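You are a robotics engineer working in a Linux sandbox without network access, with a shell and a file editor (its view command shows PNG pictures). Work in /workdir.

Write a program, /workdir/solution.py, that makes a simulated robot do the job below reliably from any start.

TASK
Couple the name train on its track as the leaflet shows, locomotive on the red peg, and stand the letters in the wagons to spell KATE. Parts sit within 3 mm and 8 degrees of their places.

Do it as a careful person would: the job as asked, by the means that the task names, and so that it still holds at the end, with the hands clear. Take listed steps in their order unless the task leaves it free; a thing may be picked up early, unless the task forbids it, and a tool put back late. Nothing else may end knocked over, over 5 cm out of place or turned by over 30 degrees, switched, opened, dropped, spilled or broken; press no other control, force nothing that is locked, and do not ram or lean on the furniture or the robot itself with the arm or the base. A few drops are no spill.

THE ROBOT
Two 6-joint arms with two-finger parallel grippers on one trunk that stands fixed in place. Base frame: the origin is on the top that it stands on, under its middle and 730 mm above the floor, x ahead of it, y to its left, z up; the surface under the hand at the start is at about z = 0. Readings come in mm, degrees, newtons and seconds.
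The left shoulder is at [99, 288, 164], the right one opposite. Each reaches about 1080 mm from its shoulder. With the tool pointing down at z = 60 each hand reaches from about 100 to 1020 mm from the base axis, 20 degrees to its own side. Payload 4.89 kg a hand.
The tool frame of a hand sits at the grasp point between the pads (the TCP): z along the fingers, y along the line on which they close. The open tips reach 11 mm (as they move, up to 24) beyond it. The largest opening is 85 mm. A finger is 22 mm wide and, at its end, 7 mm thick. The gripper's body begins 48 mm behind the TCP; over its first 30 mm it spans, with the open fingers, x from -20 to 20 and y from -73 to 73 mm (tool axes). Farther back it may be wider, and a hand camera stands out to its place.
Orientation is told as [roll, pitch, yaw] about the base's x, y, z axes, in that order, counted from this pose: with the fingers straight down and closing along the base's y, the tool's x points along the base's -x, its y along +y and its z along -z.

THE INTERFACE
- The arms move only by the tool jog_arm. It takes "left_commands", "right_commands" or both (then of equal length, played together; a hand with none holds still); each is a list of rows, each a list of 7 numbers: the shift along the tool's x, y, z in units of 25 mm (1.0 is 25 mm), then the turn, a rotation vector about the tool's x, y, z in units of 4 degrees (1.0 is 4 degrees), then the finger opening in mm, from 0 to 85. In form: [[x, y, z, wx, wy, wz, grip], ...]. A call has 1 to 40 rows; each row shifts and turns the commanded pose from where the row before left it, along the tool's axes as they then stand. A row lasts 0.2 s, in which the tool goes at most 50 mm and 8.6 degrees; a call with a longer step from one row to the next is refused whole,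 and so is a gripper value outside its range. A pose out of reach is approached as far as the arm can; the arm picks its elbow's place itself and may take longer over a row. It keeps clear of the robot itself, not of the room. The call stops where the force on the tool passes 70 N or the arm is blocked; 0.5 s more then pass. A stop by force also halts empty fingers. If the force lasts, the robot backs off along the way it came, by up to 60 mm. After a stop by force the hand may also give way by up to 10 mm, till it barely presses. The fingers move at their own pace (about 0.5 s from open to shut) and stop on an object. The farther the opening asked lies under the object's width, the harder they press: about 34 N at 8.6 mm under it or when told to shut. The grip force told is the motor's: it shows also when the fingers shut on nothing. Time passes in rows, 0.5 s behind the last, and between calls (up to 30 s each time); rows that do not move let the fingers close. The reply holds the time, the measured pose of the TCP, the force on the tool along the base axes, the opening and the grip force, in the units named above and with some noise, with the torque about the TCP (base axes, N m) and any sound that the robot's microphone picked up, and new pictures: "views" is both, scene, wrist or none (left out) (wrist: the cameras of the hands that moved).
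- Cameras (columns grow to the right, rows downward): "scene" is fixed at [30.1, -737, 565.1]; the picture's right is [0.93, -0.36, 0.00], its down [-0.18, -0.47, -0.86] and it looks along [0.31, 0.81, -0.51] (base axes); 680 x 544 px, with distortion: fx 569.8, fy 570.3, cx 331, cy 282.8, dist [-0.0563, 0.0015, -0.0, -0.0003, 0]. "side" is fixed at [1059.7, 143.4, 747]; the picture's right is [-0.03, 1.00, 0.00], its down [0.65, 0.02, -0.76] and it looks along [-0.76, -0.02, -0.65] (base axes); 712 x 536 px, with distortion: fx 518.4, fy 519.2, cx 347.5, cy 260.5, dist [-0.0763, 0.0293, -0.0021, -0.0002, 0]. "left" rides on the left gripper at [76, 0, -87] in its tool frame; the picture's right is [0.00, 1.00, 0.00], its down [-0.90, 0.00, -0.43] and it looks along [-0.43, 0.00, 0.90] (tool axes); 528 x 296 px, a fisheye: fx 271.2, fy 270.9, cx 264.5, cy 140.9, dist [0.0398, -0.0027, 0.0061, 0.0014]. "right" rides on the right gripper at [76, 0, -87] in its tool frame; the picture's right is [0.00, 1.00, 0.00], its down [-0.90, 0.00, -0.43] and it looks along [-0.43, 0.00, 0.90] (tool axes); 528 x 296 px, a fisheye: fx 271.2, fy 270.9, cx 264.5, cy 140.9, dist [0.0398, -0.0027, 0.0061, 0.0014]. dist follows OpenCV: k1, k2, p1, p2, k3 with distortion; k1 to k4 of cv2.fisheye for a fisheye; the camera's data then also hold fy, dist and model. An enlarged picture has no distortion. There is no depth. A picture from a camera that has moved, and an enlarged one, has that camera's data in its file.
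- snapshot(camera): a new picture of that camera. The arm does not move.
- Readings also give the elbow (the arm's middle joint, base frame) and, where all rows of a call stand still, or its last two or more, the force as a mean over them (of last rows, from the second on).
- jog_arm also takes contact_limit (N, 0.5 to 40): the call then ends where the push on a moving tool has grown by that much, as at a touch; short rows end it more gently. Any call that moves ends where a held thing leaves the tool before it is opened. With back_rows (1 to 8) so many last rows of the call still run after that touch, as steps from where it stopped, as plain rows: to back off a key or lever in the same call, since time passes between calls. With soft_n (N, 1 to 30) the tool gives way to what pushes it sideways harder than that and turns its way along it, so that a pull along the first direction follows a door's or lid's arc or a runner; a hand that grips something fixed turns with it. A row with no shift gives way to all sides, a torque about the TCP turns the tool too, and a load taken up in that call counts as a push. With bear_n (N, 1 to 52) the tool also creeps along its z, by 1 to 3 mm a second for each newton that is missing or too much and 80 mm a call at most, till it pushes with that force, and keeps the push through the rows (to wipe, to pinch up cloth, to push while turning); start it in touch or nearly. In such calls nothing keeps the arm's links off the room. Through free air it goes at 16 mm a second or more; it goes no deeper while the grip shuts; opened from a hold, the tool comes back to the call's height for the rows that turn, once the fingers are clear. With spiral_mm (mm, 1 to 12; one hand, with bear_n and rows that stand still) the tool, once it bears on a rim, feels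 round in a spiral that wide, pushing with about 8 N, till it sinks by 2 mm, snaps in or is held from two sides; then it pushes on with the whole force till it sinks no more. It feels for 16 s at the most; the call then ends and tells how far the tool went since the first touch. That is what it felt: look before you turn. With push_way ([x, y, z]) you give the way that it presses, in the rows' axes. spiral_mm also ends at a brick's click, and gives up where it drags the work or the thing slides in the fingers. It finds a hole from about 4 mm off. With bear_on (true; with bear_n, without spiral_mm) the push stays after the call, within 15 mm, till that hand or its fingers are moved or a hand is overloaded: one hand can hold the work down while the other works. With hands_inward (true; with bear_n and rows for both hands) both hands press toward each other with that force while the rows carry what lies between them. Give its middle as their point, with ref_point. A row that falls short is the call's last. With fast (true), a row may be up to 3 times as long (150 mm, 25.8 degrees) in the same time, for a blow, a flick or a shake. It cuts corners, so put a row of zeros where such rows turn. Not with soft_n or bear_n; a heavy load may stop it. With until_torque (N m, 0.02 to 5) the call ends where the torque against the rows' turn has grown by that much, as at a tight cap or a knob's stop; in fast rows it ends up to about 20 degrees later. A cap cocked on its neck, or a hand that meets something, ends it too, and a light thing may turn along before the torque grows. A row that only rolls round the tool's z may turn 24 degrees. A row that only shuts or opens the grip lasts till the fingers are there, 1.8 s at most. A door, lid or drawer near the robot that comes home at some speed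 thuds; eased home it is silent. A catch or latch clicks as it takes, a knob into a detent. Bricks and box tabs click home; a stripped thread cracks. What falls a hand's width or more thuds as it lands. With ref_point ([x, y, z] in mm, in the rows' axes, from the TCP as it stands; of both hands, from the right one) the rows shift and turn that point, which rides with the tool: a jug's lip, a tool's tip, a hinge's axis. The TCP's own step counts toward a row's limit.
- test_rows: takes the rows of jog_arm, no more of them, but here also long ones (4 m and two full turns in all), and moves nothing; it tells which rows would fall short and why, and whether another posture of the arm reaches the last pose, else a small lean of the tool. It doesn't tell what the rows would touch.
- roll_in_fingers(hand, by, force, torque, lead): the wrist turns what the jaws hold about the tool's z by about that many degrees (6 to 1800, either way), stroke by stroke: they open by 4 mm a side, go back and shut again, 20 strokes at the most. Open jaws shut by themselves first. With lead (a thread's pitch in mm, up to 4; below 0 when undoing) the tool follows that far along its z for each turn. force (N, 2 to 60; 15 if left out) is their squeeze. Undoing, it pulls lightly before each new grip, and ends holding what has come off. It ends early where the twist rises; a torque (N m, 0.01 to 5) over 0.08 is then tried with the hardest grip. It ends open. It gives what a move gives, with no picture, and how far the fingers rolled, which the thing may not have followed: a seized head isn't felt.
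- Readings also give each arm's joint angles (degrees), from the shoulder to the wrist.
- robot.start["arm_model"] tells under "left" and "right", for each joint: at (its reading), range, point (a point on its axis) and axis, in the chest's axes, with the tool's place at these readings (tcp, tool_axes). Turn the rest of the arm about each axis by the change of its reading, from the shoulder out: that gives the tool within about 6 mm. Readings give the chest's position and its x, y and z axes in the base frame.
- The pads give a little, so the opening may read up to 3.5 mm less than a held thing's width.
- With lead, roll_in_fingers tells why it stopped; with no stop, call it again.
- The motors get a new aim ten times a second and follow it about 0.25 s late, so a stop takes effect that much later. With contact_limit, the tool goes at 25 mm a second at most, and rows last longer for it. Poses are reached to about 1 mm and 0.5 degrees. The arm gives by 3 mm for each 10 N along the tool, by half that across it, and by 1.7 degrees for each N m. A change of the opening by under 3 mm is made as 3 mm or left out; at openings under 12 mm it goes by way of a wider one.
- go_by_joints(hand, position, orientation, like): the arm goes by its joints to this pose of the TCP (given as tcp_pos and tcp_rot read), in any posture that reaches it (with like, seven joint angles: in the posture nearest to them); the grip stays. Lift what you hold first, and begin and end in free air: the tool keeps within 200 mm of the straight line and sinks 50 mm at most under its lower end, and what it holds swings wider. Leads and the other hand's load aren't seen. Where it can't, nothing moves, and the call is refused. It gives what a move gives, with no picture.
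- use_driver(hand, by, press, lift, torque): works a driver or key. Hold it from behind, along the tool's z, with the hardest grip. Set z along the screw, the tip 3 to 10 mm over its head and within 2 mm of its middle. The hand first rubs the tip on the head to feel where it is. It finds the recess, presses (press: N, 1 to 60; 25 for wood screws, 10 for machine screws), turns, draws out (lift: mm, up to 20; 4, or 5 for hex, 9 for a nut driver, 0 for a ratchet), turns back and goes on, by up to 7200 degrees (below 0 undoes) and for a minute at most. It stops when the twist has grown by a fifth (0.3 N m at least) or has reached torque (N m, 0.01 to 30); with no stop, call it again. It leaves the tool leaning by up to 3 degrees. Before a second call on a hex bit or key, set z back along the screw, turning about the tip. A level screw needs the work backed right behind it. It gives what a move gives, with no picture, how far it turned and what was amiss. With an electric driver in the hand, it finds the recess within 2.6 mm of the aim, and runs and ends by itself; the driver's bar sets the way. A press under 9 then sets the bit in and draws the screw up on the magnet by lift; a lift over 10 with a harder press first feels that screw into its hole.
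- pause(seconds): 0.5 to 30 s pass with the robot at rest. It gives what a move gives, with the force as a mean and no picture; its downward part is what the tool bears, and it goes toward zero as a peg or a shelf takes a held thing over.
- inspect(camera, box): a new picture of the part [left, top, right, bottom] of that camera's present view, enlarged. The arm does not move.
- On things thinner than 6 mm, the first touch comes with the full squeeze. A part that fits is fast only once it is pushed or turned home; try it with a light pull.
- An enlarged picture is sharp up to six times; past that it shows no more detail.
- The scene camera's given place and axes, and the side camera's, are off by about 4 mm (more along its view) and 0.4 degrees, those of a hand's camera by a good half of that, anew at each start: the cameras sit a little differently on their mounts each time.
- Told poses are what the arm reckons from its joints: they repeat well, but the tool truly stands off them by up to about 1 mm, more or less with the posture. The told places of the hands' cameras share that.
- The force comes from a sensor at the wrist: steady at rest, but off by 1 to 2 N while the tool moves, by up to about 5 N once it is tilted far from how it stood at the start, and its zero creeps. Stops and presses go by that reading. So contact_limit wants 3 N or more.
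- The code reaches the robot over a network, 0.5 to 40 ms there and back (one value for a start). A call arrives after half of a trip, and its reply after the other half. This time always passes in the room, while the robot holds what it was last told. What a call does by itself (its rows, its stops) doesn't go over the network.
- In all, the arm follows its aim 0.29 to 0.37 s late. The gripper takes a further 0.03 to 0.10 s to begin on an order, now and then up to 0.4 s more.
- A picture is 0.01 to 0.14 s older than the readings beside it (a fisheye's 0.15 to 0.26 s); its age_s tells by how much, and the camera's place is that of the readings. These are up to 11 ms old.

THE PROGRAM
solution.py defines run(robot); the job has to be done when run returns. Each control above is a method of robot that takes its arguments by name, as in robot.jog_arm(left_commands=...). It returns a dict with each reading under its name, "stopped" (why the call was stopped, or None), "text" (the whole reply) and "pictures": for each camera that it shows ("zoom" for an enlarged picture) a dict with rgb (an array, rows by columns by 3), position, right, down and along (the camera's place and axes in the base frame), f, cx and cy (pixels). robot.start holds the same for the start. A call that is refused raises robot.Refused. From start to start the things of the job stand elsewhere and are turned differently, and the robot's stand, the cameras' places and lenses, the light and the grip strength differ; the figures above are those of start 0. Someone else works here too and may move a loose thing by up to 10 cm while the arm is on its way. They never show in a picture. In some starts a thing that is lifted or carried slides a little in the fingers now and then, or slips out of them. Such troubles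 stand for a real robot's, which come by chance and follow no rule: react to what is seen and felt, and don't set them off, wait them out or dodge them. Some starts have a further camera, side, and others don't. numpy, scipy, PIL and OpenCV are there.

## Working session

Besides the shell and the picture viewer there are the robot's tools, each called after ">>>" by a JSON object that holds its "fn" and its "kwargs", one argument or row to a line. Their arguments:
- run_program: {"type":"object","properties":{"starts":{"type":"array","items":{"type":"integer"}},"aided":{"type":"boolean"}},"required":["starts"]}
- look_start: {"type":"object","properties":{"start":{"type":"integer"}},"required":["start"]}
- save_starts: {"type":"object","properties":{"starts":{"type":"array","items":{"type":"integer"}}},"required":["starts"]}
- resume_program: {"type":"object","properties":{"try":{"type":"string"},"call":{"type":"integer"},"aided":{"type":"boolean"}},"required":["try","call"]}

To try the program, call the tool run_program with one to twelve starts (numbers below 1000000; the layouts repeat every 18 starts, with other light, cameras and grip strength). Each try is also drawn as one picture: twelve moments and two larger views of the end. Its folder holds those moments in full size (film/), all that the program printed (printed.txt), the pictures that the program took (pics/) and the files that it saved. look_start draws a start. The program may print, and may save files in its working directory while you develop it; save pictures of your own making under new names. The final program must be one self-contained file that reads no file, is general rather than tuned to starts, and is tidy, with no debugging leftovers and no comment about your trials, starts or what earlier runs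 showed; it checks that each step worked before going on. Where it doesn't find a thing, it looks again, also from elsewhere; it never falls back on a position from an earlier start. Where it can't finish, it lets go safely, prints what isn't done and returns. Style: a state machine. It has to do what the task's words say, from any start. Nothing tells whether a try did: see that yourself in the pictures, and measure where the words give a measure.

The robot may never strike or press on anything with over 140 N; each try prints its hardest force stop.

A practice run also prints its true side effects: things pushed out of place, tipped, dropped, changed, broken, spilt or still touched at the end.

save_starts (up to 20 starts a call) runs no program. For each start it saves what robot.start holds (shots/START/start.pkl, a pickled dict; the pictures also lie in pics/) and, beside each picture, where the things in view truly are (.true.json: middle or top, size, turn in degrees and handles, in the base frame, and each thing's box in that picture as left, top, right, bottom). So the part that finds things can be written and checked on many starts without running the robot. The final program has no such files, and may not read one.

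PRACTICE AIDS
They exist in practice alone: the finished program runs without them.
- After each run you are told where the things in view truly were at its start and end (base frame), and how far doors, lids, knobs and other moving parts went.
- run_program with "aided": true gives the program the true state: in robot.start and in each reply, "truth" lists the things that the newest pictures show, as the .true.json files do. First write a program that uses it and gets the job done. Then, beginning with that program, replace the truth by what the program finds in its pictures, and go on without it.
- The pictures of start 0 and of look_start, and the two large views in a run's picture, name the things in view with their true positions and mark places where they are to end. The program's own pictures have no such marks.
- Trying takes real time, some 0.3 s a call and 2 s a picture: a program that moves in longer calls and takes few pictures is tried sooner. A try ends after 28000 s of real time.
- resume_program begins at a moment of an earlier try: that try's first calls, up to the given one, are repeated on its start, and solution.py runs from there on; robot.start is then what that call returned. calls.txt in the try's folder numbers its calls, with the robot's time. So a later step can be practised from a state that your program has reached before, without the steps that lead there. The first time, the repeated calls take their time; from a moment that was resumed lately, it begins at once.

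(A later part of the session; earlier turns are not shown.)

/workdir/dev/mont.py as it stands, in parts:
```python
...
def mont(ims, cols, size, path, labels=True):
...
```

```bash
cd /workdir && cat src/a_geometry.py
```

```text
"""Builds the name train: the locomotive on the red peg, four wagons behind it, then K, A, T and E.

Every part is found by fitting a model of its edges and colours to pictures of the hand cameras.
A state machine takes one part after the other from where it lies to its place, and looks at the
result of each step before it goes on. Lengths are in mm; a pose is a 4 x 4 matrix.
"""
import itertools
from dataclasses import dataclass, field

import cv2
import numpy as np
from scipy.spatial import ConvexHull
from scipy.spatial.distance import cdist
from scipy.spatial.transform import Rotation

X, Y, Z = np.eye(3)


# ---------------------------------------------------------------------------------- geometry

def unit(v):
    v = np.asarray(v, float)
    return v / np.maximum(np.linalg.norm(v, axis=-1, keepdims=True), 1e-9)


def turn(axis, degrees):
    return Rotation.from_rotvec(unit(axis) * degrees, degrees=True).as_matrix()


def swing(a, b):
    """The least rotation that takes direction a to direction b."""
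    axis = np.cross(a, b)
    return turn(axis if np.linalg.norm(axis) > 1e-6 else X, angle_between(a, b))


def angle_between(a, b):
    return np.degrees(np.arccos(np.clip(unit(a) @ unit(b), -1, 1)))


def pose(position=(0, 0, 0), rotation=np.eye(3)):
    result = np.eye(4)
    result[:3, :3], result[:3, 3] = rotation, position
    return result


def inverse(p):
    return pose(-p[:3, :3].T @ p[:3, 3], p[:3, :3].T)


def apply(p, points):
    return np.asarray(points, float) @ p[:3, :3].T + p[:3, 3]


def shifted(p, shift):
    return pose(p[:3, 3] + shift, p[:3, :3])


def from_twist(twist):
    """The pose given by a shift in mm and a rotation vector in degrees."""
    return pose(twist[:3], Rotation.from_rotvec(twist[3:], degrees=True).as_matrix())


def to_twist(p):
    return np.r_[p[:3, 3], Rotation.from_matrix(p[:3, :3]).as_rotvec(degrees=True)]


def gap(a, b):
    """How far two poses are apart, in mm and in degrees."""
    twist = to_twist(inverse(a) @ b)
    return np.linalg.norm(twist[:3]), np.linalg.norm(twist[3:])


def box(xs, ys, zs):
    return np.array(list(itertools.product(xs, ys, zs)), float)


def lathe(axis, centre, profile, sides=20):
    """Corners of a round body about axis 0, 1 or 2; the profile lists (height, radius)."""
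    angles = np.arange(sides) * 2 * np.pi / sides
    points = [(r * np.cos(a), r * np.sin(a), h) for h, r in profile for a in angles]
    return np.roll(points, axis - 2, axis=1) + centre


def beads(a, b, radius, count):
    """A row of balls (x, y, z, radius) from a to b."""
    return np.c_[np.linspace(a, b, count), np.full(count, radius)]


class Solid:
    """A convex body of one paint, less any convex hollows."""

    def __init__(self, paint, corners, *hollows):
        self.paint = paint
        self.hulls = [ConvexHull(points) for points in (corners, *hollows)]
        self.planes = [np.unique(hull.equations.round(6), axis=0) for hull in self.hulls]
        self.middle = (corners.min(0) + corners.max(0)) / 2
        self.radius = np.linalg.norm(corners - self.middle, axis=1).max()

    def distance(self, points):
        """About how far points are outside the body; below zero inside."""
        body, *hollows = [(points @ p[:, :3].T + p[:, 3]).max(1) for p in self.planes]
        return np.max([body] + [-h for h in hollows], axis=0)

    def blocks(self, points, rays):
        """Whether the rays that leave these points pass through the body."""
        def span(planes, grown):
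            slope = rays @ planes[:, :3].T
            slope[np.abs(slope) < 1e-9] = 1e-9
            reach = (grown - points @ planes[:, :3].T - planes[:, 3]) / slope
            return np.where(slope < 0, reach, 0).max(1).clip(0), np.where(slope > 0, reach, 1e9).min(1)

        enter, leave = span(self.planes[0], -0.08)
        blocked = leave > enter
        for planes in self.planes[1:]:
            hollow_enter, hollow_leave = span(planes, 0.08)
            blocked &= (hollow_enter > enter) | (hollow_leave < leave)
        return blocked


class Body:
    """Several solids that stand in the way of hands and of sight."""

    def __init__(self, solids):
        self.solids = solids
        self.corners = np.vstack([s.hulls[0].points for s in solids])
        self.middle = (self.corners.min(0) + self.corners.max(0)) / 2
        self.radius = np.linalg.norm(self.corners - self.middle, axis=1).max()

    def distance(self, points):
        return np.min([s.distance(points) for s in self.solids], axis=0)

    def hides(self, points, eye):
        rays = unit(eye - points)
        hidden = np.zeros(len(points), bool)
        for solid in self.solids:
            offsets = solid.middle - points
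            near = (offsets ** 2).sum(1) - (offsets * rays).sum(1) ** 2 < solid.radius ** 2
            near &= ~hidden
            if near.any():
                hidden[near] = solid.blocks(points[near], rays[near])
        return hidden


class Shape(Body):
    """A body with points along its edges and on its skin, by which it is known in a picture."""

    def __init__(self, solids, spacing):
        super().__init__(solids)
        self.sample_edges(spacing)
        self.sample_skin(3 * spacing)
        self.sights = {}

    def sample_edges(self, spacing):
        rows = []
        for hull in (hull for solid in self.solids for hull in solid.hulls):
            normals = hull.equations[:, :3]
            for face, neighbours in enumerate(hull.neighbors):
                for corner, other in enumerate(neighbours):
                    if other > face and normals[face] @ normals[other] < 0.9999:
                        a, b = hull.points[np.delete(hull.simplices[face], corner)]
                        count = max(1, round(np.linalg.norm(b - a) / spacing))
                        weight = np.linalg.norm(b - a) / count / spacing
                        rows += [np.r_[a + (b - a) * (i + 0.5) / count, unit(b - a), normals[face], normals[other], weight]
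                                 for i in range(count)]
        rows = np.array(rows)
        points, tangents, first, second = np.split(rows[:, :12], 4, axis=1)
        sharp = (first * second).sum(1) < 0.7
        across = np.cross(tangents, first)
        filled = np.mean([self.distance(points + 0.2 * (np.cos(a) * first + np.sin(a) * across)) < 0
                          for a in (np.arange(24) + 0.5) * np.pi / 12], axis=0)
        real = (filled > 0.05) & (filled < 0.95) & np.where(sharp, np.abs(filled - 0.5) > 0.07, filled < 0.6)
        self.edges, self.tangents, self.weights = points[real], tangents[real], rows[real, 12]
        self.faces, self.sharp = (first[real], second[real]), sharp[real]

    def sample_skin(self, spacing):
        random = np.random.default_rng(0)
        points, paints = [], []
        for solid in self.solids:
            hull = solid.hulls[0]
            triangles = hull.points[hull.simplices]
            areas = np.linalg.norm(np.cross(*(triangles[:, 1:] - triangles[:, :1]).swapaxes(0, 1)), axis=1)
            chosen = random.choice(len(areas), int(hull.area / spacing ** 2) + 1, p=areas / areas.sum())
            shares = random.dirichlet(np.ones(3), len(chosen))
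            points.append(np.einsum('ij,ijk->ik', shares, triangles[chosen]))
            paints += [solid.paint] * len(chosen)
        points = np.vstack(points)
        outside = np.abs(self.distance(points)) < 0.01
        self.skin, self.paints = points[outside], np.array(paints)[outside]

    def seen_from(self, eye):
        """Indices of the edge points and of the skin points that show from this place."""
        facing = [((eye - self.edges) * normals).sum(1) > 0 for normals in self.faces]
        edges = np.flatnonzero(self.sharp | (facing[0] != facing[1]))
        return edges[~self.hides(self.edges[edges], eye)], np.flatnonzero(~self.hides(self.skin, eye))

    def sketch_from(self, eye):
        """A thinned, remembered seen_from, good for all eyes in about this direction."""
        direction = np.round(4 * unit(eye - self.middle))
        key = tuple(direction)
        if key not in self.sights:
            edges, skin = self.seen_from(self.middle + unit(direction + 0.01) * 8 * self.radius)
            length = np.cumsum(self.weights[edges])
            self.sights[key] = (edges[np.searchsorted(length, np.linspace(0, length[-1], 90))],
                                skin[np.linspace(0, len(skin) - 1, 60).astype(int)])
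        return self.sights[key]
```

```bash
cd /workdir && cat src/b_parts.py src/d_arm.py
```

```text
# ------------------------------------------------------------------------------------- parts
# A part's x runs toward the tail of the train, as the name reads; z is up from its underside.

WORD = 'KATE'
TRACK_PEG = -165.0
GROOVE_FLOOR = 10.6
SLOT_FLOOR = 21.0
HITCH = {'locomotive': 41.0, 'wagon': 31.0}
BOARD_HEIGHT = 12.0
LETTER_PAINTS = {'K': 'red', 'A': 'yellow', 'T': 'green', 'E': 'purple', 'L': 'teal', 'N': 'pink'}


def peg(paint, x, base):
    return Solid(paint, lathe(2, (x, 0, base), [(0, 3), (8.9, 3), (10.4, 1.5)]))


def running_gear(paint, hitch, axles):
    """The ring in front, the tongue with its peg behind, and the wheels."""
    solids = [Solid(paint, lathe(2, (-hitch, 0, 0), [(12.6, 6.9), (16.6, 6.9)]),
                    lathe(2, (-hitch, 0, 0), [(12.59, 3.55), (16.61, 3.55)])),
              Solid(paint, box((5.8 - hitch, 9 - hitch), (-4, 4), (12.6, 16.6))),
              Solid(paint, box((hitch - 9, hitch + 5), (-5, 5), (8.4, 11.9))), peg(paint, hitch, 11.9)]
    for x, side in itertools.product(axles, (-1, 1)):
        centre = (x, 16.5 * side, 9)
        solids += [Solid('black', lathe(1, centre, [(-2.3, 7), (-1.1, 8.95), (1.1, 8.95), (2.3, 7)], 16)),
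                   Solid(paint, lathe(1, centre, [(0, 3.15), (2.55 * side, 3.15)], 12))]
    return solids


def wagon_shape():
    body = Solid('white', box((-23, 23), (-13, 13), (8.4, 30)), box((-15.43, 15.43), (-4.35, 4.35), (SLOT_FLOOR, 30.01)))
    return Shape([body] + running_gear('white', HITCH['wagon'], (-14, 14)), 1.2)


def locomotive_shape():
    return Shape([Solid('blue', box((-33, 33), (-13, 13), (8.4, 19.2))),
                  Solid('blue', box((7.3, 31.9), (-12.8, 12.8), (18, 55))),
                  Solid('blue', lathe(0, (0, 0, 30), [(-32.3, 9), (-29.3, 11.6), (8, 11.6)], 24)),
                  Solid('black', box((5.1, 32.9), (-13.9, 13.9), (54.7, 57))),
                  Solid('black', lathe(2, (-21.2, 0, 0), [(38, 3.95), (56.1, 6.1)])),
                  Solid('white', box((12.9, 26.3), (-13.1, 13.1), (38, 49.4)))]
                 + running_gear('blue', HITCH['locomotive'], (-22, 0, 22)), 1.5)


def letter_shape(letter):
    """A foot that fits a slot, and strokes given by their left and right ends below and above."""
    strokes = {'K': [(9, -17, -9, 51, -17, -9), (9, 7, 17, 32, -8.5, 1.5), (26, -16.3, -6.3, 51, 7, 17)],
               'A': [(9, -17, -8.5, 51, -4, 4), (9, 8.5, 17, 51, -4, 4), (17.3, -8, 8, 24.4, -8, 8)],
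               'T': [(8, -4.5, 4.5, 50, -4.5, 4.5), (43, -17, 17, 51, -17, 17)],
               'E': [(9, -15, -7, 51, -15, -7), (9, -15, 15, 17, -15, 15), (26, -15, 10, 34, -15, 10),
                     (43, -15, 15, 51, -15, 15)],
               'L': [(9, -15, -7, 51, -15, -7), (9, -15, 15, 17, -15, 15)],
               'N': [(9, -17, -9, 51, -17, -9), (9, 9, 17, 51, 9, 17), (9, 8, 17, 51, -17, -8)]}[letter]
    pieces = [np.vstack([box((-15, 15), (-4, 4), (1, 9)), box((-14, 14), (-3, 3), (0,))])]
    pieces += [np.vstack([box(s[1:3], (-4, 4), s[:1]), box(s[4:], (-4, 4), s[3:4])]) for s in strokes]
    return Shape([Solid(LETTER_PAINTS[letter], piece) for piece in pieces], 0.9)


def track_shape():
    grooves = [box((-158, 174), (13.4 * side, 19.7 * side), (GROOVE_FLOOR, 13.61)) for side in (-1, 1)]
    return Shape([Solid('wood', box((-180, 180), (-35, 35), (1.5, 13.6)), *grooves),
                  Solid('red', box((-175.9, -160.1), (-7.9, 7.9), (12, 22.6))), peg('red', TRACK_PEG, 22.6)], 1.8)


def leaflet_shape():
    """The sheet with the stand behind it, as one wedge on its front edge."""
    return Shape([Solid('white', np.vstack([box((-210, 210), (0, 193), (0,)), box((-210, 210), (186,), (265,))]))], 10)


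SHAPES = {'wagon': wagon_shape(), 'locomotive': locomotive_shape(), 'track': track_shape(), 'leaflet': leaflet_shape(),
          **{letter: letter_shape(letter) for letter in LETTER_PAINTS}}


@dataclass(eq=False)
class Thing:
    """Something on the table, and where it was last seen."""
    kind: str
    pose: np.ndarray
    shape: Shape = field(init=False)

    def __post_init__(self):
        self.shape = SHAPES[self.kind]

    @property
    def middle(self):
        return apply(self.pose, self.shape.middle)

    @property
    def bottom(self):
        return apply(self.pose, self.shape.corners)[:, 2].min()

    def hides(self, points, eye):
        back = inverse(self.pose)
        return self.shape.hides(apply(back, points), apply(back, eye))

    def room_to(self, balls):
        """The least distance from these balls, or a large one if none is near."""
        near = balls[np.linalg.norm(balls[:, :3] - self.middle, axis=1) < self.shape.radius + balls[:, 3] + 30]
        if not len(near):
            return 30.0
        return (self.shape.distance(apply(inverse(self.pose), near[:, :3])) - near[:, 3]).min()


# -------------------------------------------------------------------------------------- arms

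DOWN = np.diag([-1.0, 1.0, -1.0])
CAMERA_PLACE = np.array([76.0, 0.0, -87.0])
CAMERA_AXIS = unit([-0.43, 0.0, 0.90])
WIDE_OPEN = 85.0


def finger_reach(width):
    """How far the finger tips stand beyond the TCP at this opening."""
    return np.sqrt(57.15 ** 2 - (width / 2 - 5) ** 2) - 32.3


def hand_body(width):
    """The gripper in its tool frame, for what it hides from its own camera."""
    inner, tip = width / 2, finger_reach(width)
    solids = [Solid(None, box((-38, 38), (-45, 45), (-150, -75))), Solid(None, box((-20, 20), (-35, 35), (-75, -48)))]
    for side in (-1, 1):
        joint = box((-15, 15), (inner + 2, inner + 28), (tip - 34,))
        pieces = (box((-11.5, 11.5), (inner, inner + 8), (tip - 39, tip + 0.7)),
                  np.vstack([box((-8, 8), (inner + 7, inner + 15), (tip - 4,)), joint]),
                  np.vstack([box((-20, 20), (5, 73), (-70,)), joint]))
        solids += [Solid(None, piece * (1, side, 1)) for piece in pieces]
    return Body(solids)


def finger_balls(width):
    """Balls that fill the two fingers, in the tool frame."""
    inner, tip = width / 2, finger_reach(width)
    finger = np.vstack([beads((-8, inner + 3.5, tip - back), (8, inner + 3.5, tip - back), 3.5, 4) for back in (3.3, 10, 18, 28)]
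                       + [beads((-3, inner + 10, tip - back), (3, inner + 10, tip - back), radius, 2)
                          for back, radius in ((10, 5), (20, 7))]
                       + [beads((0, inner + 14, tip - 36), (0, inner / 3 + 38, -52), 16, 3)])
    return np.vstack([finger, finger * (1, -1, 1, 1)])


PALM_BALLS = np.vstack([beads((0, -45, -66), (0, 45, -66), 22, 5), beads((0, 0, -102), (0, 0, -135), 42, 2),
                        beads((-40, -8, -92), (-40, 8, -92), 18, 2), beads((-40, 0, -110), (60, 0, -110), 20, 2),
                        beads((83, -8, -99), (83, 8, -99), 21, 2)])


@dataclass
class Posture:
    """An arm at one tool pose: the balls that fill its fixed end, its forearm and its wrist."""
    root: np.ndarray
    forearm: np.ndarray
    wrist: np.ndarray
    stretch: float


class Linkage:
    """The geometry of one arm, in the elbow-up posture that it starts in."""

    def __init__(self, start, side):
        model = start['arm_model'][side]
        foot, shoulder, _, elbow, bend, twist, _ = np.array(model['point']) + start['chest position']
        inward = unit(shoulder - foot)
        wrist = np.array(model['point'][6]) + start['chest position']
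        tcp = np.array(model['tcp']) + start['chest position']
        self.sign = 1 if side == 'left' else -1
        self.foot = foot
        self.shoulder_offset = (shoulder - foot) @ inward
        self.wrist_offset = (twist - foot) @ inward
        self.upper = np.linalg.norm(np.cross(elbow - shoulder, inward))
        self.lower = np.linalg.norm(np.cross(bend - elbow, inward))
        self.knuckle = (wrist - twist) @ unit(model['axis'][5]) * self.sign
        self.tool = (tcp - twist) @ np.array(model['tool_axes'][2])

    def axes(self, wrist, pointing):
        """The arm's forward and inward directions and the axis of its fifth joint."""
        x, y = (wrist - self.foot)[:2]
        heading = np.arctan2(y, x) + self.sign * np.arcsin(min(1, self.wrist_offset / np.hypot(x, y)))
        forward = np.array([np.cos(heading), np.sin(heading), 0])
        right = np.array([forward[1], -forward[0], 0])
        return forward, self.sign * right, unit(np.cross(right, pointing))

    def coordinates(self, tool):
        """A tool pose as the wrist's bearing, radius and height, the pointing direction and the spin."""
        wrist = tool[:3, 3] - self.tool * tool[:3, 2]
        fifth = self.axes(wrist, tool[:3, 2])[2]
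        x, y = (wrist - self.foot)[:2]
        spin = np.arctan2(-fifth @ tool[:3, 1], -fifth @ tool[:3, 0])
        return np.r_[np.arctan2(y, x), np.hypot(x, y), wrist[2], tool[:3, 2], spin]

    def tool_pose(self, coordinates):
        bearing, radius, height, *pointing, spin = coordinates
        pointing = unit(pointing)
        wrist = np.r_[self.foot[:2] + radius * np.array([np.cos(bearing), np.sin(bearing)]), height]
        fifth = self.axes(wrist, pointing)[2]
        x = np.sin(spin) * np.cross(pointing, fifth) - np.cos(spin) * fifth
        return pose(wrist + self.tool * pointing, np.c_[x, np.cross(pointing, x), pointing])

    def posture(self, tool):
        """The Posture for a tool pose, or None where the joints do not reach it."""
        pointing = tool[:3, 2]
        wrist = tool[:3, 3] - self.tool * pointing
        forward, inward, fifth = self.axes(wrist, pointing)
        twist = wrist - self.knuckle * fifth
        bend = twist - self.wrist_offset * inward
        out, up = (bend - self.foot) @ forward, bend[2] - self.foot[2]
        span = np.hypot(out, up)
        if (not 140 < span < self.upper + self.lower - 6 or (wrist - self.foot) @ forward < 60
                or abs(pointing @ inward) > 0.93 or fifth @ tool[:3, 0] > np.cos(np.radians(9))):
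            return None
        rise = np.arctan2(up, out) + np.arccos((self.upper ** 2 + span ** 2 - self.lower ** 2) / (2 * self.upper * span))
        elbow = self.foot + self.upper * (np.cos(rise) * forward + np.sin(rise) * Z)
        side = self.shoulder_offset * inward
        root = [beads(self.foot * (1, 1, 0.1), self.foot * (1, 1, 0.4), 72, 2), beads(self.foot * (1, 1, 0.7), self.foot * (1, 1, 1.1), 62, 2),
                beads(self.foot + side / 2, self.foot + side, 64, 2), beads(self.foot + side, elbow + side, 54, 9)]
        forearm = [beads(elbow + side, elbow, 60, 3), beads(elbow, bend, 42, 10)]
        wrists = [beads(bend - 15 * inward, twist, 42, 4), beads(twist - 15 * fifth, wrist, 42, 3),
                  beads(wrist - 15 * pointing, wrist + 80 * pointing, 42, 3)]
        return Posture(np.vstack(root), np.vstack(forearm), np.vstack(wrists), span / (self.upper + self.lower))

    def route(self, start, end):
        """Tool poses from start to end that swing round the arm's foot and keep the last joint in range."""
        a, b = self.coordinates(start), self.coordinates(end)
        distance, _ = gap(start, end)
        count = int(max(distance / 30, np.degrees(np.abs(b - a)[[0, 3, 4, 5, 6]].sum()) / 12)) + 1
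        return [self.tool_pose(c) for c in np.linspace(a, b, count + 1)[1:-1]] + [end]


def carried(p, balls):
    return np.c_[apply(p, balls[:, :3]), balls[:, 3]]


def room_between(a, b):
    return (cdist(a[:, :3], b[:, :3]) - a[:, 3:] - b[:, 3]).min()


def line(start, end, step=30.0):
    """Poses along the straight way from start to end, at most step mm and 8 degrees apart."""
    twist = to_twist(inverse(start) @ end)
    count = int(max(np.linalg.norm(twist[:3]) / step, np.linalg.norm(twist[3:]) / 8)) + 1
    return [start @ from_twist(twist * (i + 1) / count) for i in range(count)]
```

```bash
cd /workdir && cat dev/t_survey.py dev/lib0.py dev/mont.py dev/summ.py
```

```text
import pickle
def tool_of(r, side):
    return pose(r[side + '_tcp_pos'], Rotation.from_euler('xyz', r[side + '_tcp_rot'], degrees=True).as_matrix() @ DOWN)
def rows_of(a, path, grip):
    rows = []
    for b in path:
        t = to_twist(inverse(a) @ b); rows.append([float(x) for x in (*(t[:3] / 25), *(t[3:] / 4), grip)]); a = b
    return rows
def run(robot):
    K = {s: Linkage(robot.start, s) for s in ('left', 'right')}
    cur = {s: tool_of(robot.start, s) for s in K}
    hand = np.vstack([finger_balls(85), PALM_BALLS])
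    def go(s, goal, straight=False):
        path = [goal] if straight else K[s].route(cur[s], goal)
        fine = []; a = cur[s]
        for b in path: fine += line(a, b, 45); a = b
        rows = rows_of(cur[s], fine + [goal] * 3, 85)
        for i in range(0, len(rows), 40): r = robot.jog_arm(**{s + '_commands': rows[i:i + 40]})
        cur[s] = tool_of(r, s)
        if gap(cur[s], goal)[0] > 3: print('short', s, goal[:3, 3], gap(cur[s], goal))
    def look(s, target, dist, slant, box, yaws=range(-180, 180, 30), both=True):
        best = None
        o = 'left' if s == 'right' else 'right'; O = K[o].posture(cur[o]); ob = np.vstack([O.root, O.forearm, O.wrist, carried(cur[o], hand)])
        for yaw in yaws:
            for sl in (slant, -slant)[:1 + both]:
                R = turn(Z, yaw) @ turn(Y, 15.5 - sl) @ DOWN
                T = pose(target - R @ (CAMERA_PLACE + dist * turn(Y, -15.5) @ Z), R)
                P = K[s].posture(T)
                if P is None: continue
                h = carried(T, hand)
                if min(room_between(np.vstack([h, P.wrist]), P.root), room_between(np.vstack([h, P.wrist]), ob), room_between(h, P.forearm)) < 45: continue
                if room_between(beads(apply(T, CAMERA_PLACE), target, 30, 20), np.vstack([P.root, ob])) < 0: continue
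                c = len(K[s].route(cur[s], T))
                if best is None or c < best[0]: best = c, T
        if best is None: print('no view', target); return
        go(s, best[1])
        z = robot.inspect(camera=s, box=box)
        out.append(dict(side=s, tool=cur[s].copy(), pic=z['pictures']['zoom'], target=np.array(target), width=85))
    out = []
    for s in K: go(s, shifted(cur[s], max(0, 380 - cur[s][2, 3]) * Z), True)
    home = {s: pose((400, 420 * K[s].sign, 380), DOWN) for s in K}
    for s in K: go(s, home[s])
    sq = [170, 0, 360, 190]
    look('left', np.array([600, 0, 110.]), 520, 40, [116, 0, 412, 296], (0,), False)
    for x, y in ((450, 0), (220, 0), (220, 230), (220, 460), (450, 460), (450, 230)): look('left', np.array([x, y, 20.]), 430, 18, sq)
    go('left', home['left'])
    for x, y in ((450, -450), (450, -230), (220, -230), (220, -450)): look('right', np.array([x, y, 20.]), 430, 18, sq)
    pickle.dump(dict(views=out, truth=robot.start.get('truth')), open('out.pkl', 'wb'))
import numpy as np, cv2, pickle, json
from scipy.spatial.transform import Rotation as Rot
R0 = np.diag([-1.0, 1.0, -1.0])
def rot_of(rpy):
    return Rot.from_euler('xyz', rpy, degrees=True).as_matrix() @ R0
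def down(yaw, pitch=0, roll=0):
    return rot_of([roll, pitch, yaw])
class Arm:
    def __init__(s, robot, side):
        s.robot, s.side = robot, side
        s.take(robot.start); s.grip = 85
    def take(s, r):
        s.r = r
        s.p = np.array(r[s.side + '_tcp_pos'], float); s.R = rot_of(r[s.side + '_tcp_rot'])
    def rows(s, p, R, grip, step=40, turn=8):
        dp = np.asarray(p, float) - s.p
        rv = Rot.from_matrix(s.R.T @ R).as_rotvec(degrees=True)
        n = int(max(1, np.ceil(np.linalg.norm(dp) / step), np.ceil(np.linalg.norm(rv) / turn)))
        rows = []; Rc = s.R.copy()
        for i in range(n):
            rows.append([*(Rc.T @ dp / n / 25), *(rv / n / 4), grip])
            Rc = Rc @ Rot.from_rotvec(rv / n, degrees=True).as_matrix()
        return [[float(x) for x in r] for r in rows]
    def move(s, p, R=None, grip=None, step=40, **kw):
        if R is None: R = s.R
        if grip is not None: s.grip = grip
        rows = s.rows(p, R, s.grip, step)
        r = s.robot.jog_arm(**{s.side + '_commands': rows}, **kw)
        s.take(r)
        print(s.side, 'to', np.round(p, 1), '->', s.p, r[s.side + '_tcp_rot'], r['stopped'], r[s.side + '_ft_force'], r[s.side + '_gripper_width'])
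        return r
CAM = np.array([76., 0, -87]); AX = np.array([-0.4303, 0, 0.9027])
def fish(cam, P):
    M = np.array([cam['right'], cam['down'], cam['along']])
    q = M @ (np.asarray(P, float) - cam['position'])
    r = np.hypot(q[0], q[1]); th = np.arctan2(r, q[2]); k = cam['dist']
    td = th * (1 + k[0]*th**2 + k[1]*th**4 + k[2]*th**6 + k[3]*th**8)
    return np.array([cam['cx'] + cam['f'] * td * q[0] / max(r, 1e-9), cam['cy'] + cam['fy'] * td * q[1] / max(r, 1e-9)])
def tilt(yaw, pitch=0, roll=0):
    return Rot.from_euler('z', yaw, degrees=True).as_matrix() @ rot_of([roll, pitch, 0])
def view(a, target, yaw, pitch, dist, half, roll=0):
    R = tilt(yaw, pitch, roll)
    p = np.asarray(target, float) - R @ (CAM + dist * AX)
    a.move(p, R)
    r = a.robot.pause(seconds=0.5); a.take(r)
    h = 271 * half / dist
    z = a.robot.inspect(camera=a.side, box=[264.5 - h, 140.9 - h, 264.5 + h, 140.9 + h])
    return dict(pic=z['pictures']['zoom'], p=a.p.copy(), R=a.R.copy(), q=r[a.side + '_joint angles'], w=r[a.side + '_gripper_width'], keys=list(z))
import cv2, numpy as np
def mont(ims, cols, size, path, labels=True):
    out=[]
    for i,im in enumerate(ims):
        im=cv2.resize(im,(size,int(size*im.shape[0]/im.shape[1])),interpolation=cv2.INTER_AREA)[:,:,::-1].copy()
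        if labels: cv2.putText(im,str(i) if labels is True else str(labels[i]),(5,18),0,0.6,(0,255,255),2)
        out.append(im)
    h=max(o.shape[0] for o in out)
    out=[np.pad(o,((0,h-o.shape[0]),(0,0),(0,0))) for o in out]
    while len(out)%cols: out.append(np.zeros_like(out[0]))
    cv2.imwrite(path,np.vstack([np.hstack(out[i:i+cols]) for i in range(0,len(out),cols)]))
import pickle, json, glob, sys
for s in map(int, sys.argv[1:]):
    d=pickle.load(open(f'shots/{s}/start.pkl','rb'))
    things={}
    for f in glob.glob(f'shots/{s}/pics/*.true.json'):
        for t in json.load(open(f))['things']:
            things[(t['name'],tuple(t['centre']))]=t
    print('---',s,list(d['pictures']),d['left_tcp_pos'],d['left_tcp_rot'],d['right_tcp_pos'],d['right_tcp_rot'],d['chest position'], 'scene',d['pictures']['scene']['position'])
    for k in sorted(things):
        t=things[k]
        print('  ',t['name'],[int(x) for x in t['centre']],[int(x) for x in t['size']],int(t['yaw']),t['tilt'], {kk:v for kk,v in t.items() if kk not in('name','centre','size','yaw','tilt','foot_top_z','box')} or '')
```

```bash
cd /workdir && cat dev/meas.py && python3 -c "
import sys,pickle; sys.path.insert(0,'dev')
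from mont import mont
d=pickle.load(open('runs/006_start3/out.pkl','rb'))
print([ (k,type(v)) for k,v in d['views'][1]['pic'].items()]); print({k:v for k,v in d['views'][1]['pic'].items() if k!='rgb'})
print(d['truth'])
mont([v['pic']['rgb'] for v in d['views']],4,480,'dev/a.png')
"; ls runs/006_start3 runs/006_start3/pics
```

```text
import numpy as np, cv2, pickle, sys
from scipy.spatial import ConvexHull
from scipy.spatial.transform import Rotation as Rot
from scipy.ndimage import map_coordinates
sys.path.insert(0,'dev')
from mont import mont
def box(x0,x1,y0,y1,z0,z1): return np.array([[x,y,z] for x in (x0,x1) for y in (y0,y1) for z in (z0,z1)],float)
def lathe(axis,c,prof,n=24):
    a=np.arange(n)*2*np.pi/n
    pts=np.array([[r*np.cos(t),r*np.sin(t),h] for h,r in prof for t in a])
    return np.roll(pts,axis-2,axis=1)+c
def plate(poly,h): return np.array([[x,y,z] for x,z in poly for y in(-h,h)],float)
def tf(v):
    T=np.eye(4); T[:3,:3]=Rot.from_rotvec(v[3:],degrees=True).as_matrix(); T[:3,3]=v[:3]; return T
def ap(T,P): return P@T[:3,:3].T+T[:3,3]
class M:
    def __init__(s,solids,step=1.0):
        s.hulls=[];E=[];off=0;s.own=[]
        for si,sol in enumerate(solids):
            hs=[]
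            for k,pts in enumerate(sol):
                h=ConvexHull(pts); eq=h.equations
                hs.append(np.unique(eq.round(6),axis=0))
                for f,nb in enumerate(h.neighbors):
                    for j,g in enumerate(nb):
                        c=eq[f,:3]@eq[g,:3]
                        if g>f and c<0.9999:
                            a,b=np.delete(h.simplices[f],j); L=np.linalg.norm(pts[a]-pts[b]); n=max(1,int(L/step))
                            for u in (np.arange(n)+.5)/n: E.append([a+off,b+off,u,c<0.7,k>0,*eq[f,:3],*eq[g,:3],si])
                off+=len(pts)
            s.hulls.append(hs)
        E=np.array(E); s.E=E; P,T=s.points(solids)
        u=np.cross(T,E[:,5:8]); u/=np.linalg.norm(u,axis=1)[:,None]; v=np.cross(T,u)
        a=(np.arange(24)+.5)*np.pi/12
        share=np.mean([s.inside(P+0.2*(np.cos(t)*u+np.sin(t)*v)) for t in a],axis=0)
        keep=(share<0.95)&(share>0.05)&np.where(E[:,3]>0,np.abs(share-.5)>0.07,share<0.6)
        s.E=E[keep]
    def inside(s,P):
        out=np.zeros(len(P),bool)
        for hs in s.hulls:
            i=[(P@h[:,:3].T+h[:,3]).max(1)<0 for h in hs]
            out|=i[0]&~np.any(i[1:],axis=0) if len(i)>1 else i[0]
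        return out
    def points(s,solids):
        V=np.vstack([p for sol in solids for p in sol]); a=V[s.E[:,0].astype(int)]; b=V[s.E[:,1].astype(int)]
        T=b-a; return a+s.E[:,2:3]*T, T/np.linalg.norm(T,axis=1)[:,None]
    def visible(s,P,eye):
        D=eye-P; D/=np.linalg.norm(D,axis=1)[:,None]
        fa=(s.E[:,5:8]*D).sum(1)>0; fb=(s.E[:,8:11]*D).sum(1)>0
        ok=(s.E[:,3]>0)|((fa!=fb)&(s.E[:,4]==0))
        def span(h,grow):
            sd=P@h[:,:3].T+h[:,3]-grow; k=D@h[:,:3].T; k[np.abs(k)<1e-9]=1e-9; t=-sd/k
            return np.maximum(np.where(k<0,t,-1e9).max(1),0),np.where(k>0,t,1e9).min(1)
        for hs in s.hulls:
            a,b=span(hs[0],-0.08); hit=b>a
            for c in hs[1:]:
                ca,cb=span(c,0.08); hit&=~((ca<=a)&(cb>=b))
            ok&=~hit
        return ok
def camT(pic):
    T=np.eye(4); T[:3,:3]=Rot.from_matrix(np.array([pic['right'],pic['down'],pic['along']]).T).as_matrix(); T[:3,3]=pic['position']; return T
def proj(pic,Q): return Q[:,:2]/Q[:,2:]*pic['f']+[pic['cx'],pic['cy']]
def search(img,uv,n,rng):
    s=np.arange(-rng-1,rng+2)
    X=(uv[:,:1]+n[:,:1]*s).astype(np.float32); Y=(uv[:,1:]+n[:,1:]*s).astype(np.float32)
    pr=cv2.remap(img,X,Y,cv2.INTER_LINEAR,borderMode=cv2.BORDER_REPLICATE)
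    g=np.linalg.norm(pr[:,2:]-pr[:,:-2],axis=2)
    pk=np.zeros_like(g,bool); pk[:,1:-1]=(g[:,1:-1]>=g[:,2:])&(g[:,1:-1]>g[:,:-2])
    sc=np.minimum(g,25)**.5*pk*np.exp(-.5*(s[1:-1]/(rng*.6))**2); k=sc.argmax(1).clip(1,g.shape[1]-2); i=np.arange(len(k))
    a,b,c=g[i,k-1],g[i,k],g[i,k+1]
    return s[1:-1][k]+.5*(a-c)/np.minimum(a-2*b+c,-1e-6),np.where(sc.max(1)>0,b,0)
def fit(fn,par,free,pics,pose,he,ranges,step=1.0,jit=None,fit_he=True,sj=(0.3,0.05),log=True):
    imgs=[cv2.GaussianBlur(p['rgb'].astype(np.float32),(0,0),0.8) for p in pics]
    if jit is None: jit=np.zeros((len(pics),6))
    for rng,shape in ranges:
        fr=free if shape else []
        m=M(fn(par),step); P,T=m.points(fn(par))
        dP=[(m.points(fn({**par,k:par[k]+.01}))[0]-P)/.01 for k in fr]
        N=12+len(fr)+6*len(pics); H=np.zeros((N,N)); G=np.zeros(N); allr=[]
        for vi,(pic,img) in enumerate(zip(pics,imgs)):
            def X(dp=np.zeros(6),dh=np.zeros(6),dj=np.zeros(6)): return np.linalg.inv(camT(pic)@tf(he+dh)@tf(jit[vi]+dj))@pose@tf(dp)
            X0=X(); vis=m.visible(P,np.linalg.inv(X0)[:3,3]); uv=proj(pic,ap(X0,P))
            vis&=(uv>3).all(1)&(uv<524).all(1)&(ap(X0,P)[:,2]>20)
            if 'mask' in pic: vis&=pic['mask'](P)
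            if vis.sum()<5: continue
            p=P[vis]; uv=uv[vis]; t=proj(pic,ap(X0,p+T[vis]*.1))-uv; n=t[:,::-1]*[1,-1]; n/=np.linalg.norm(n,axis=1)[:,None]
            d,g=search(img,uv,n,rng); w=np.clip((g-3)/10,0,1)/(1+(d/(rng*.25))**2)
            J=np.zeros((len(p),N)); f=lambda Xn,q:((proj(pic,ap(Xn,q))-uv)*n).sum(1)/.01
            for k in range(6):
                e=np.eye(6)[k]*.01
                J[:,k]=f(X(dp=e),p); J[:,6+k]=f(X(dh=e),p)*fit_he; J[:,12+len(fr)+6*vi+k]=f(X(dj=e),p)
            for k in range(len(fr)): J[:,12+k]=f(X0,p+dP[k][vis]*.01)
            H+=J.T@(J*w[:,None]); G+=J.T@(w*d); allr+=list(np.abs(d[g>5]))
        pr=np.r_[[1e-2]*6,[1/9]*3,[1/.09]*3,[2.0]*len(fr),np.tile([1/sj[0]**2]*3+[1/sj[1]**2]*3,len(pics))]*4
        x0=np.r_[np.zeros(6),he*fit_he,np.zeros(len(fr)),jit.ravel()]
        x=np.linalg.solve(H+np.diag(pr),G-pr*x0)
        pose=pose@tf(x[:6]); he=he+x[6:12]; par={**par,**{k:par[k]+x[12+i] for i,k in enumerate(fr)}}; jit=jit+x[12+len(fr):].reshape(-1,6)
    if log:
        print('med',np.median(allr).round(2),'he',he.round(2),'jit',jit.std(0).round(3))
        print('pose',pose[:3,3].round(2),Rot.from_matrix(pose[:3,:3]).as_euler('xyz',degrees=True).round(2))
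        print({k:round(float(v),2) for k,v in par.items()})
    return par,pose,he,jit
def draw(fn,par,pics,pose,he,jit,step=1.0,k=2):
    m=M(fn(par),step); P,T=m.points(fn(par)); out=[]
    for vi,pic in enumerate(pics):
        X0=np.linalg.inv(camT(pic)@tf(he)@tf(jit[vi]))@pose
        uv=proj(pic,ap(X0,P[m.visible(P,np.linalg.inv(X0)[:3,3])&(ap(X0,P)[:,2]>20)]))
        im=cv2.resize(pic['rgb'],None,fx=k,fy=k,interpolation=cv2.INTER_CUBIC)
        for u in uv: cv2.circle(im,tuple(((u+.5)*k*16-8).astype(int)),20,(255,0,255),-1,cv2.LINE_AA,4)
        out.append(im[::-1,::-1])
    return out
def wheel(x,y,r,t,hub,zc=None):
    sg=np.sign(y); c=[x,y,r if zc is None else zc]
    return [[lathe(1,c,[(-t,r-2.2),(-t*.5,r-.3),(t*.5,r-.3),(t,r-2.2)],20)],[lathe(1,c,[(0,hub),(sg*(t+.15),hub)],16)]]
def couplings(p):
    return [[lathe(2,[p['rx'],0,0],[(p['rz0'],p['ro']),(p['rz1'],p['ro'])]),lathe(2,[p['rx'],0,0],[(p['rz0']-.001,p['ri']),(p['rz1']+.001,p['ri'])])],
     [box(p['l']-1,p['tx'],-p['ty'],p['ty'],p['tz0'],p['tz1'])],
     [lathe(2,[p['px'],0,0],[(p['tz1'],p['pr']),(p['pz1'],p['pr']),(p['pz2'],p['pr2'])])]]
def wagon(p):
    s=[[box(-p['l'],p['l'],-p['w'],p['w'],p['z0'],30),box(-p['sl'],p['sl'],-p['sw'],p['sw'],p['sz'],30.001)]]+couplings(p)
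    for x in(-1,1):
        for y in(-1,1): s+=wheel(x*p['wx'],y*p['wy'],p['wr'],p['wt'],p['hub'],p['wz'])
    return s
[('position', <class 'numpy.ndarray'>), ('right', <class 'numpy.ndarray'>), ('down', <class 'numpy.ndarray'>), ('along', <class 'numpy.ndarray'>), ('f', <class 'float'>), ('cx', <class 'float'>), ('cy', <class 'float'>), ('age_s', <class 'float'>), ('rgb', <class 'numpy.ndarray'>)]
{'position': array([317.1,   1.4, 429.9]), 'right': array([0.0026, 1.    , 0.0064]), 'down': array([ 0.8837, -0.0053,  0.468 ]), 'along': array([ 0.4681,  0.0044, -0.8837]), 'f': 665.0, 'cx': 262.2, 'cy': 396.7, 'age_s': 0.156}
None
runs/006_start3:
calls.txt
film
film.png
out.pkl
pics
printed.txt
solution.py

runs/006_start3/pics:
000_left.json
000_left.png
000_right.json
000_right.png
000_scene.json
000_scene.png
000_side.json
000_side.png
008_zoom.json
008_zoom.png
010_zoom.json
010_zoom.png
012_zoom.json
012_zoom.png
015_zoom.json
015_zoom.png
017_zoom.json
017_zoom.png
020_zoom.json
020_zoom.png
022_zoom.json
022_zoom.png
026_zoom.json
026_zoom.png
029_zoom.json
029_zoom.png
031_zoom.json
031_zoom.png
034_zoom.json
034_zoom.png
```

View /workdir/dev/a.png

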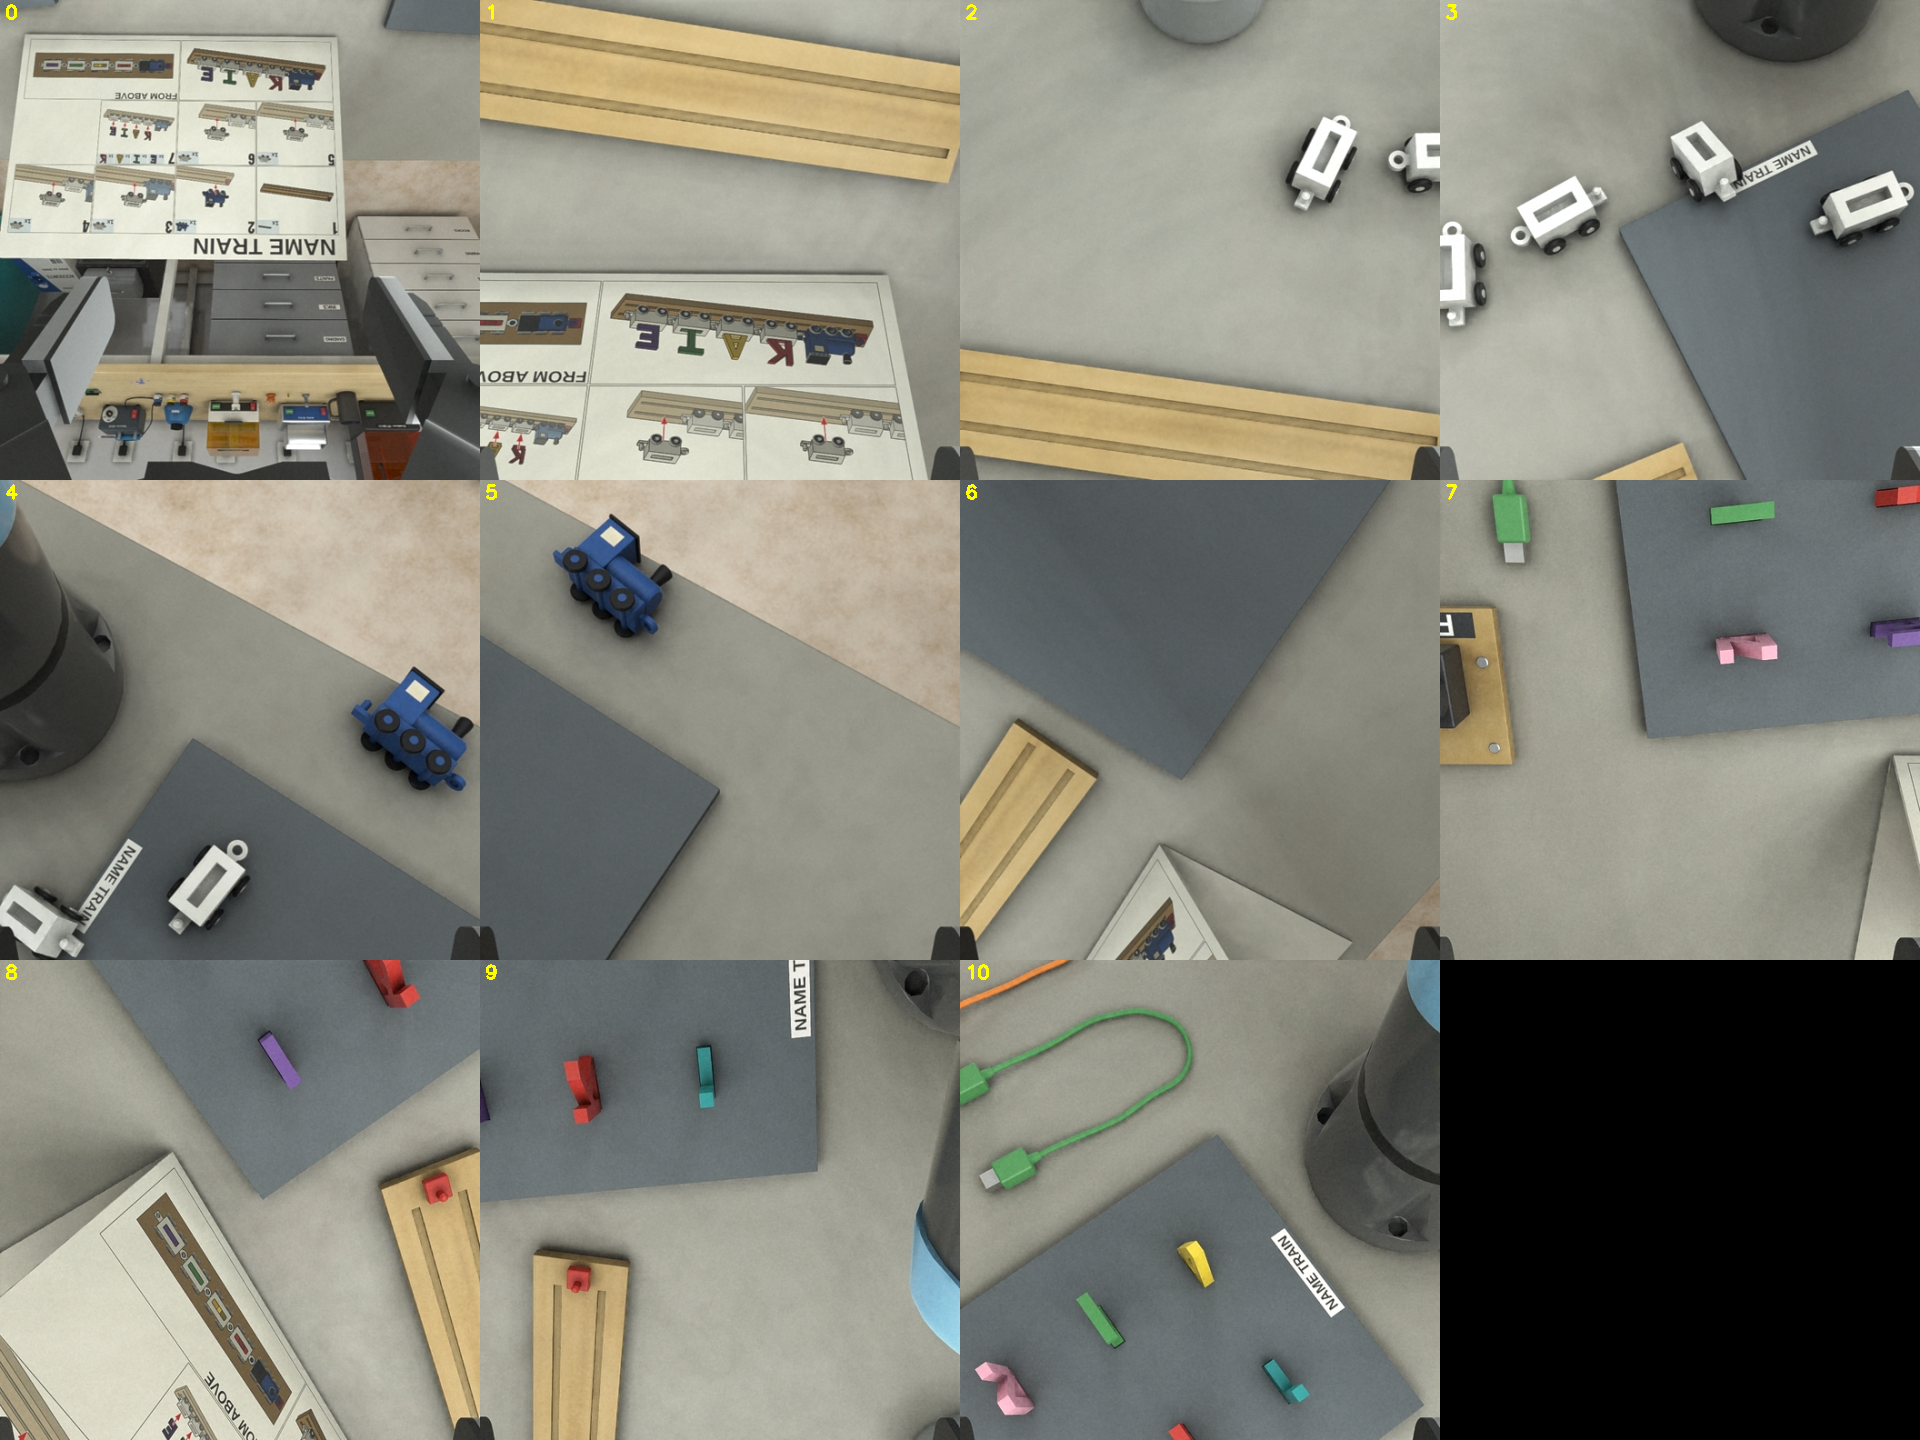

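```bash
cd /workdir && python3 -c "
import sys,pickle; sys.path.insert(0,'dev')
from mont import mont
ims=[]
for s in (0,4,5,7,9,12,13,14):
    d=pickle.load(open(f'runs/006_start{s}/out.pkl','rb'))
    ims+=[v['pic']['rgb'] for i,v in enumerate(d['views']) if i in (0,1,3,4,6,8,10)]
mont(ims,7,270,'dev/a.png')
"
```

```text
(no output)
```

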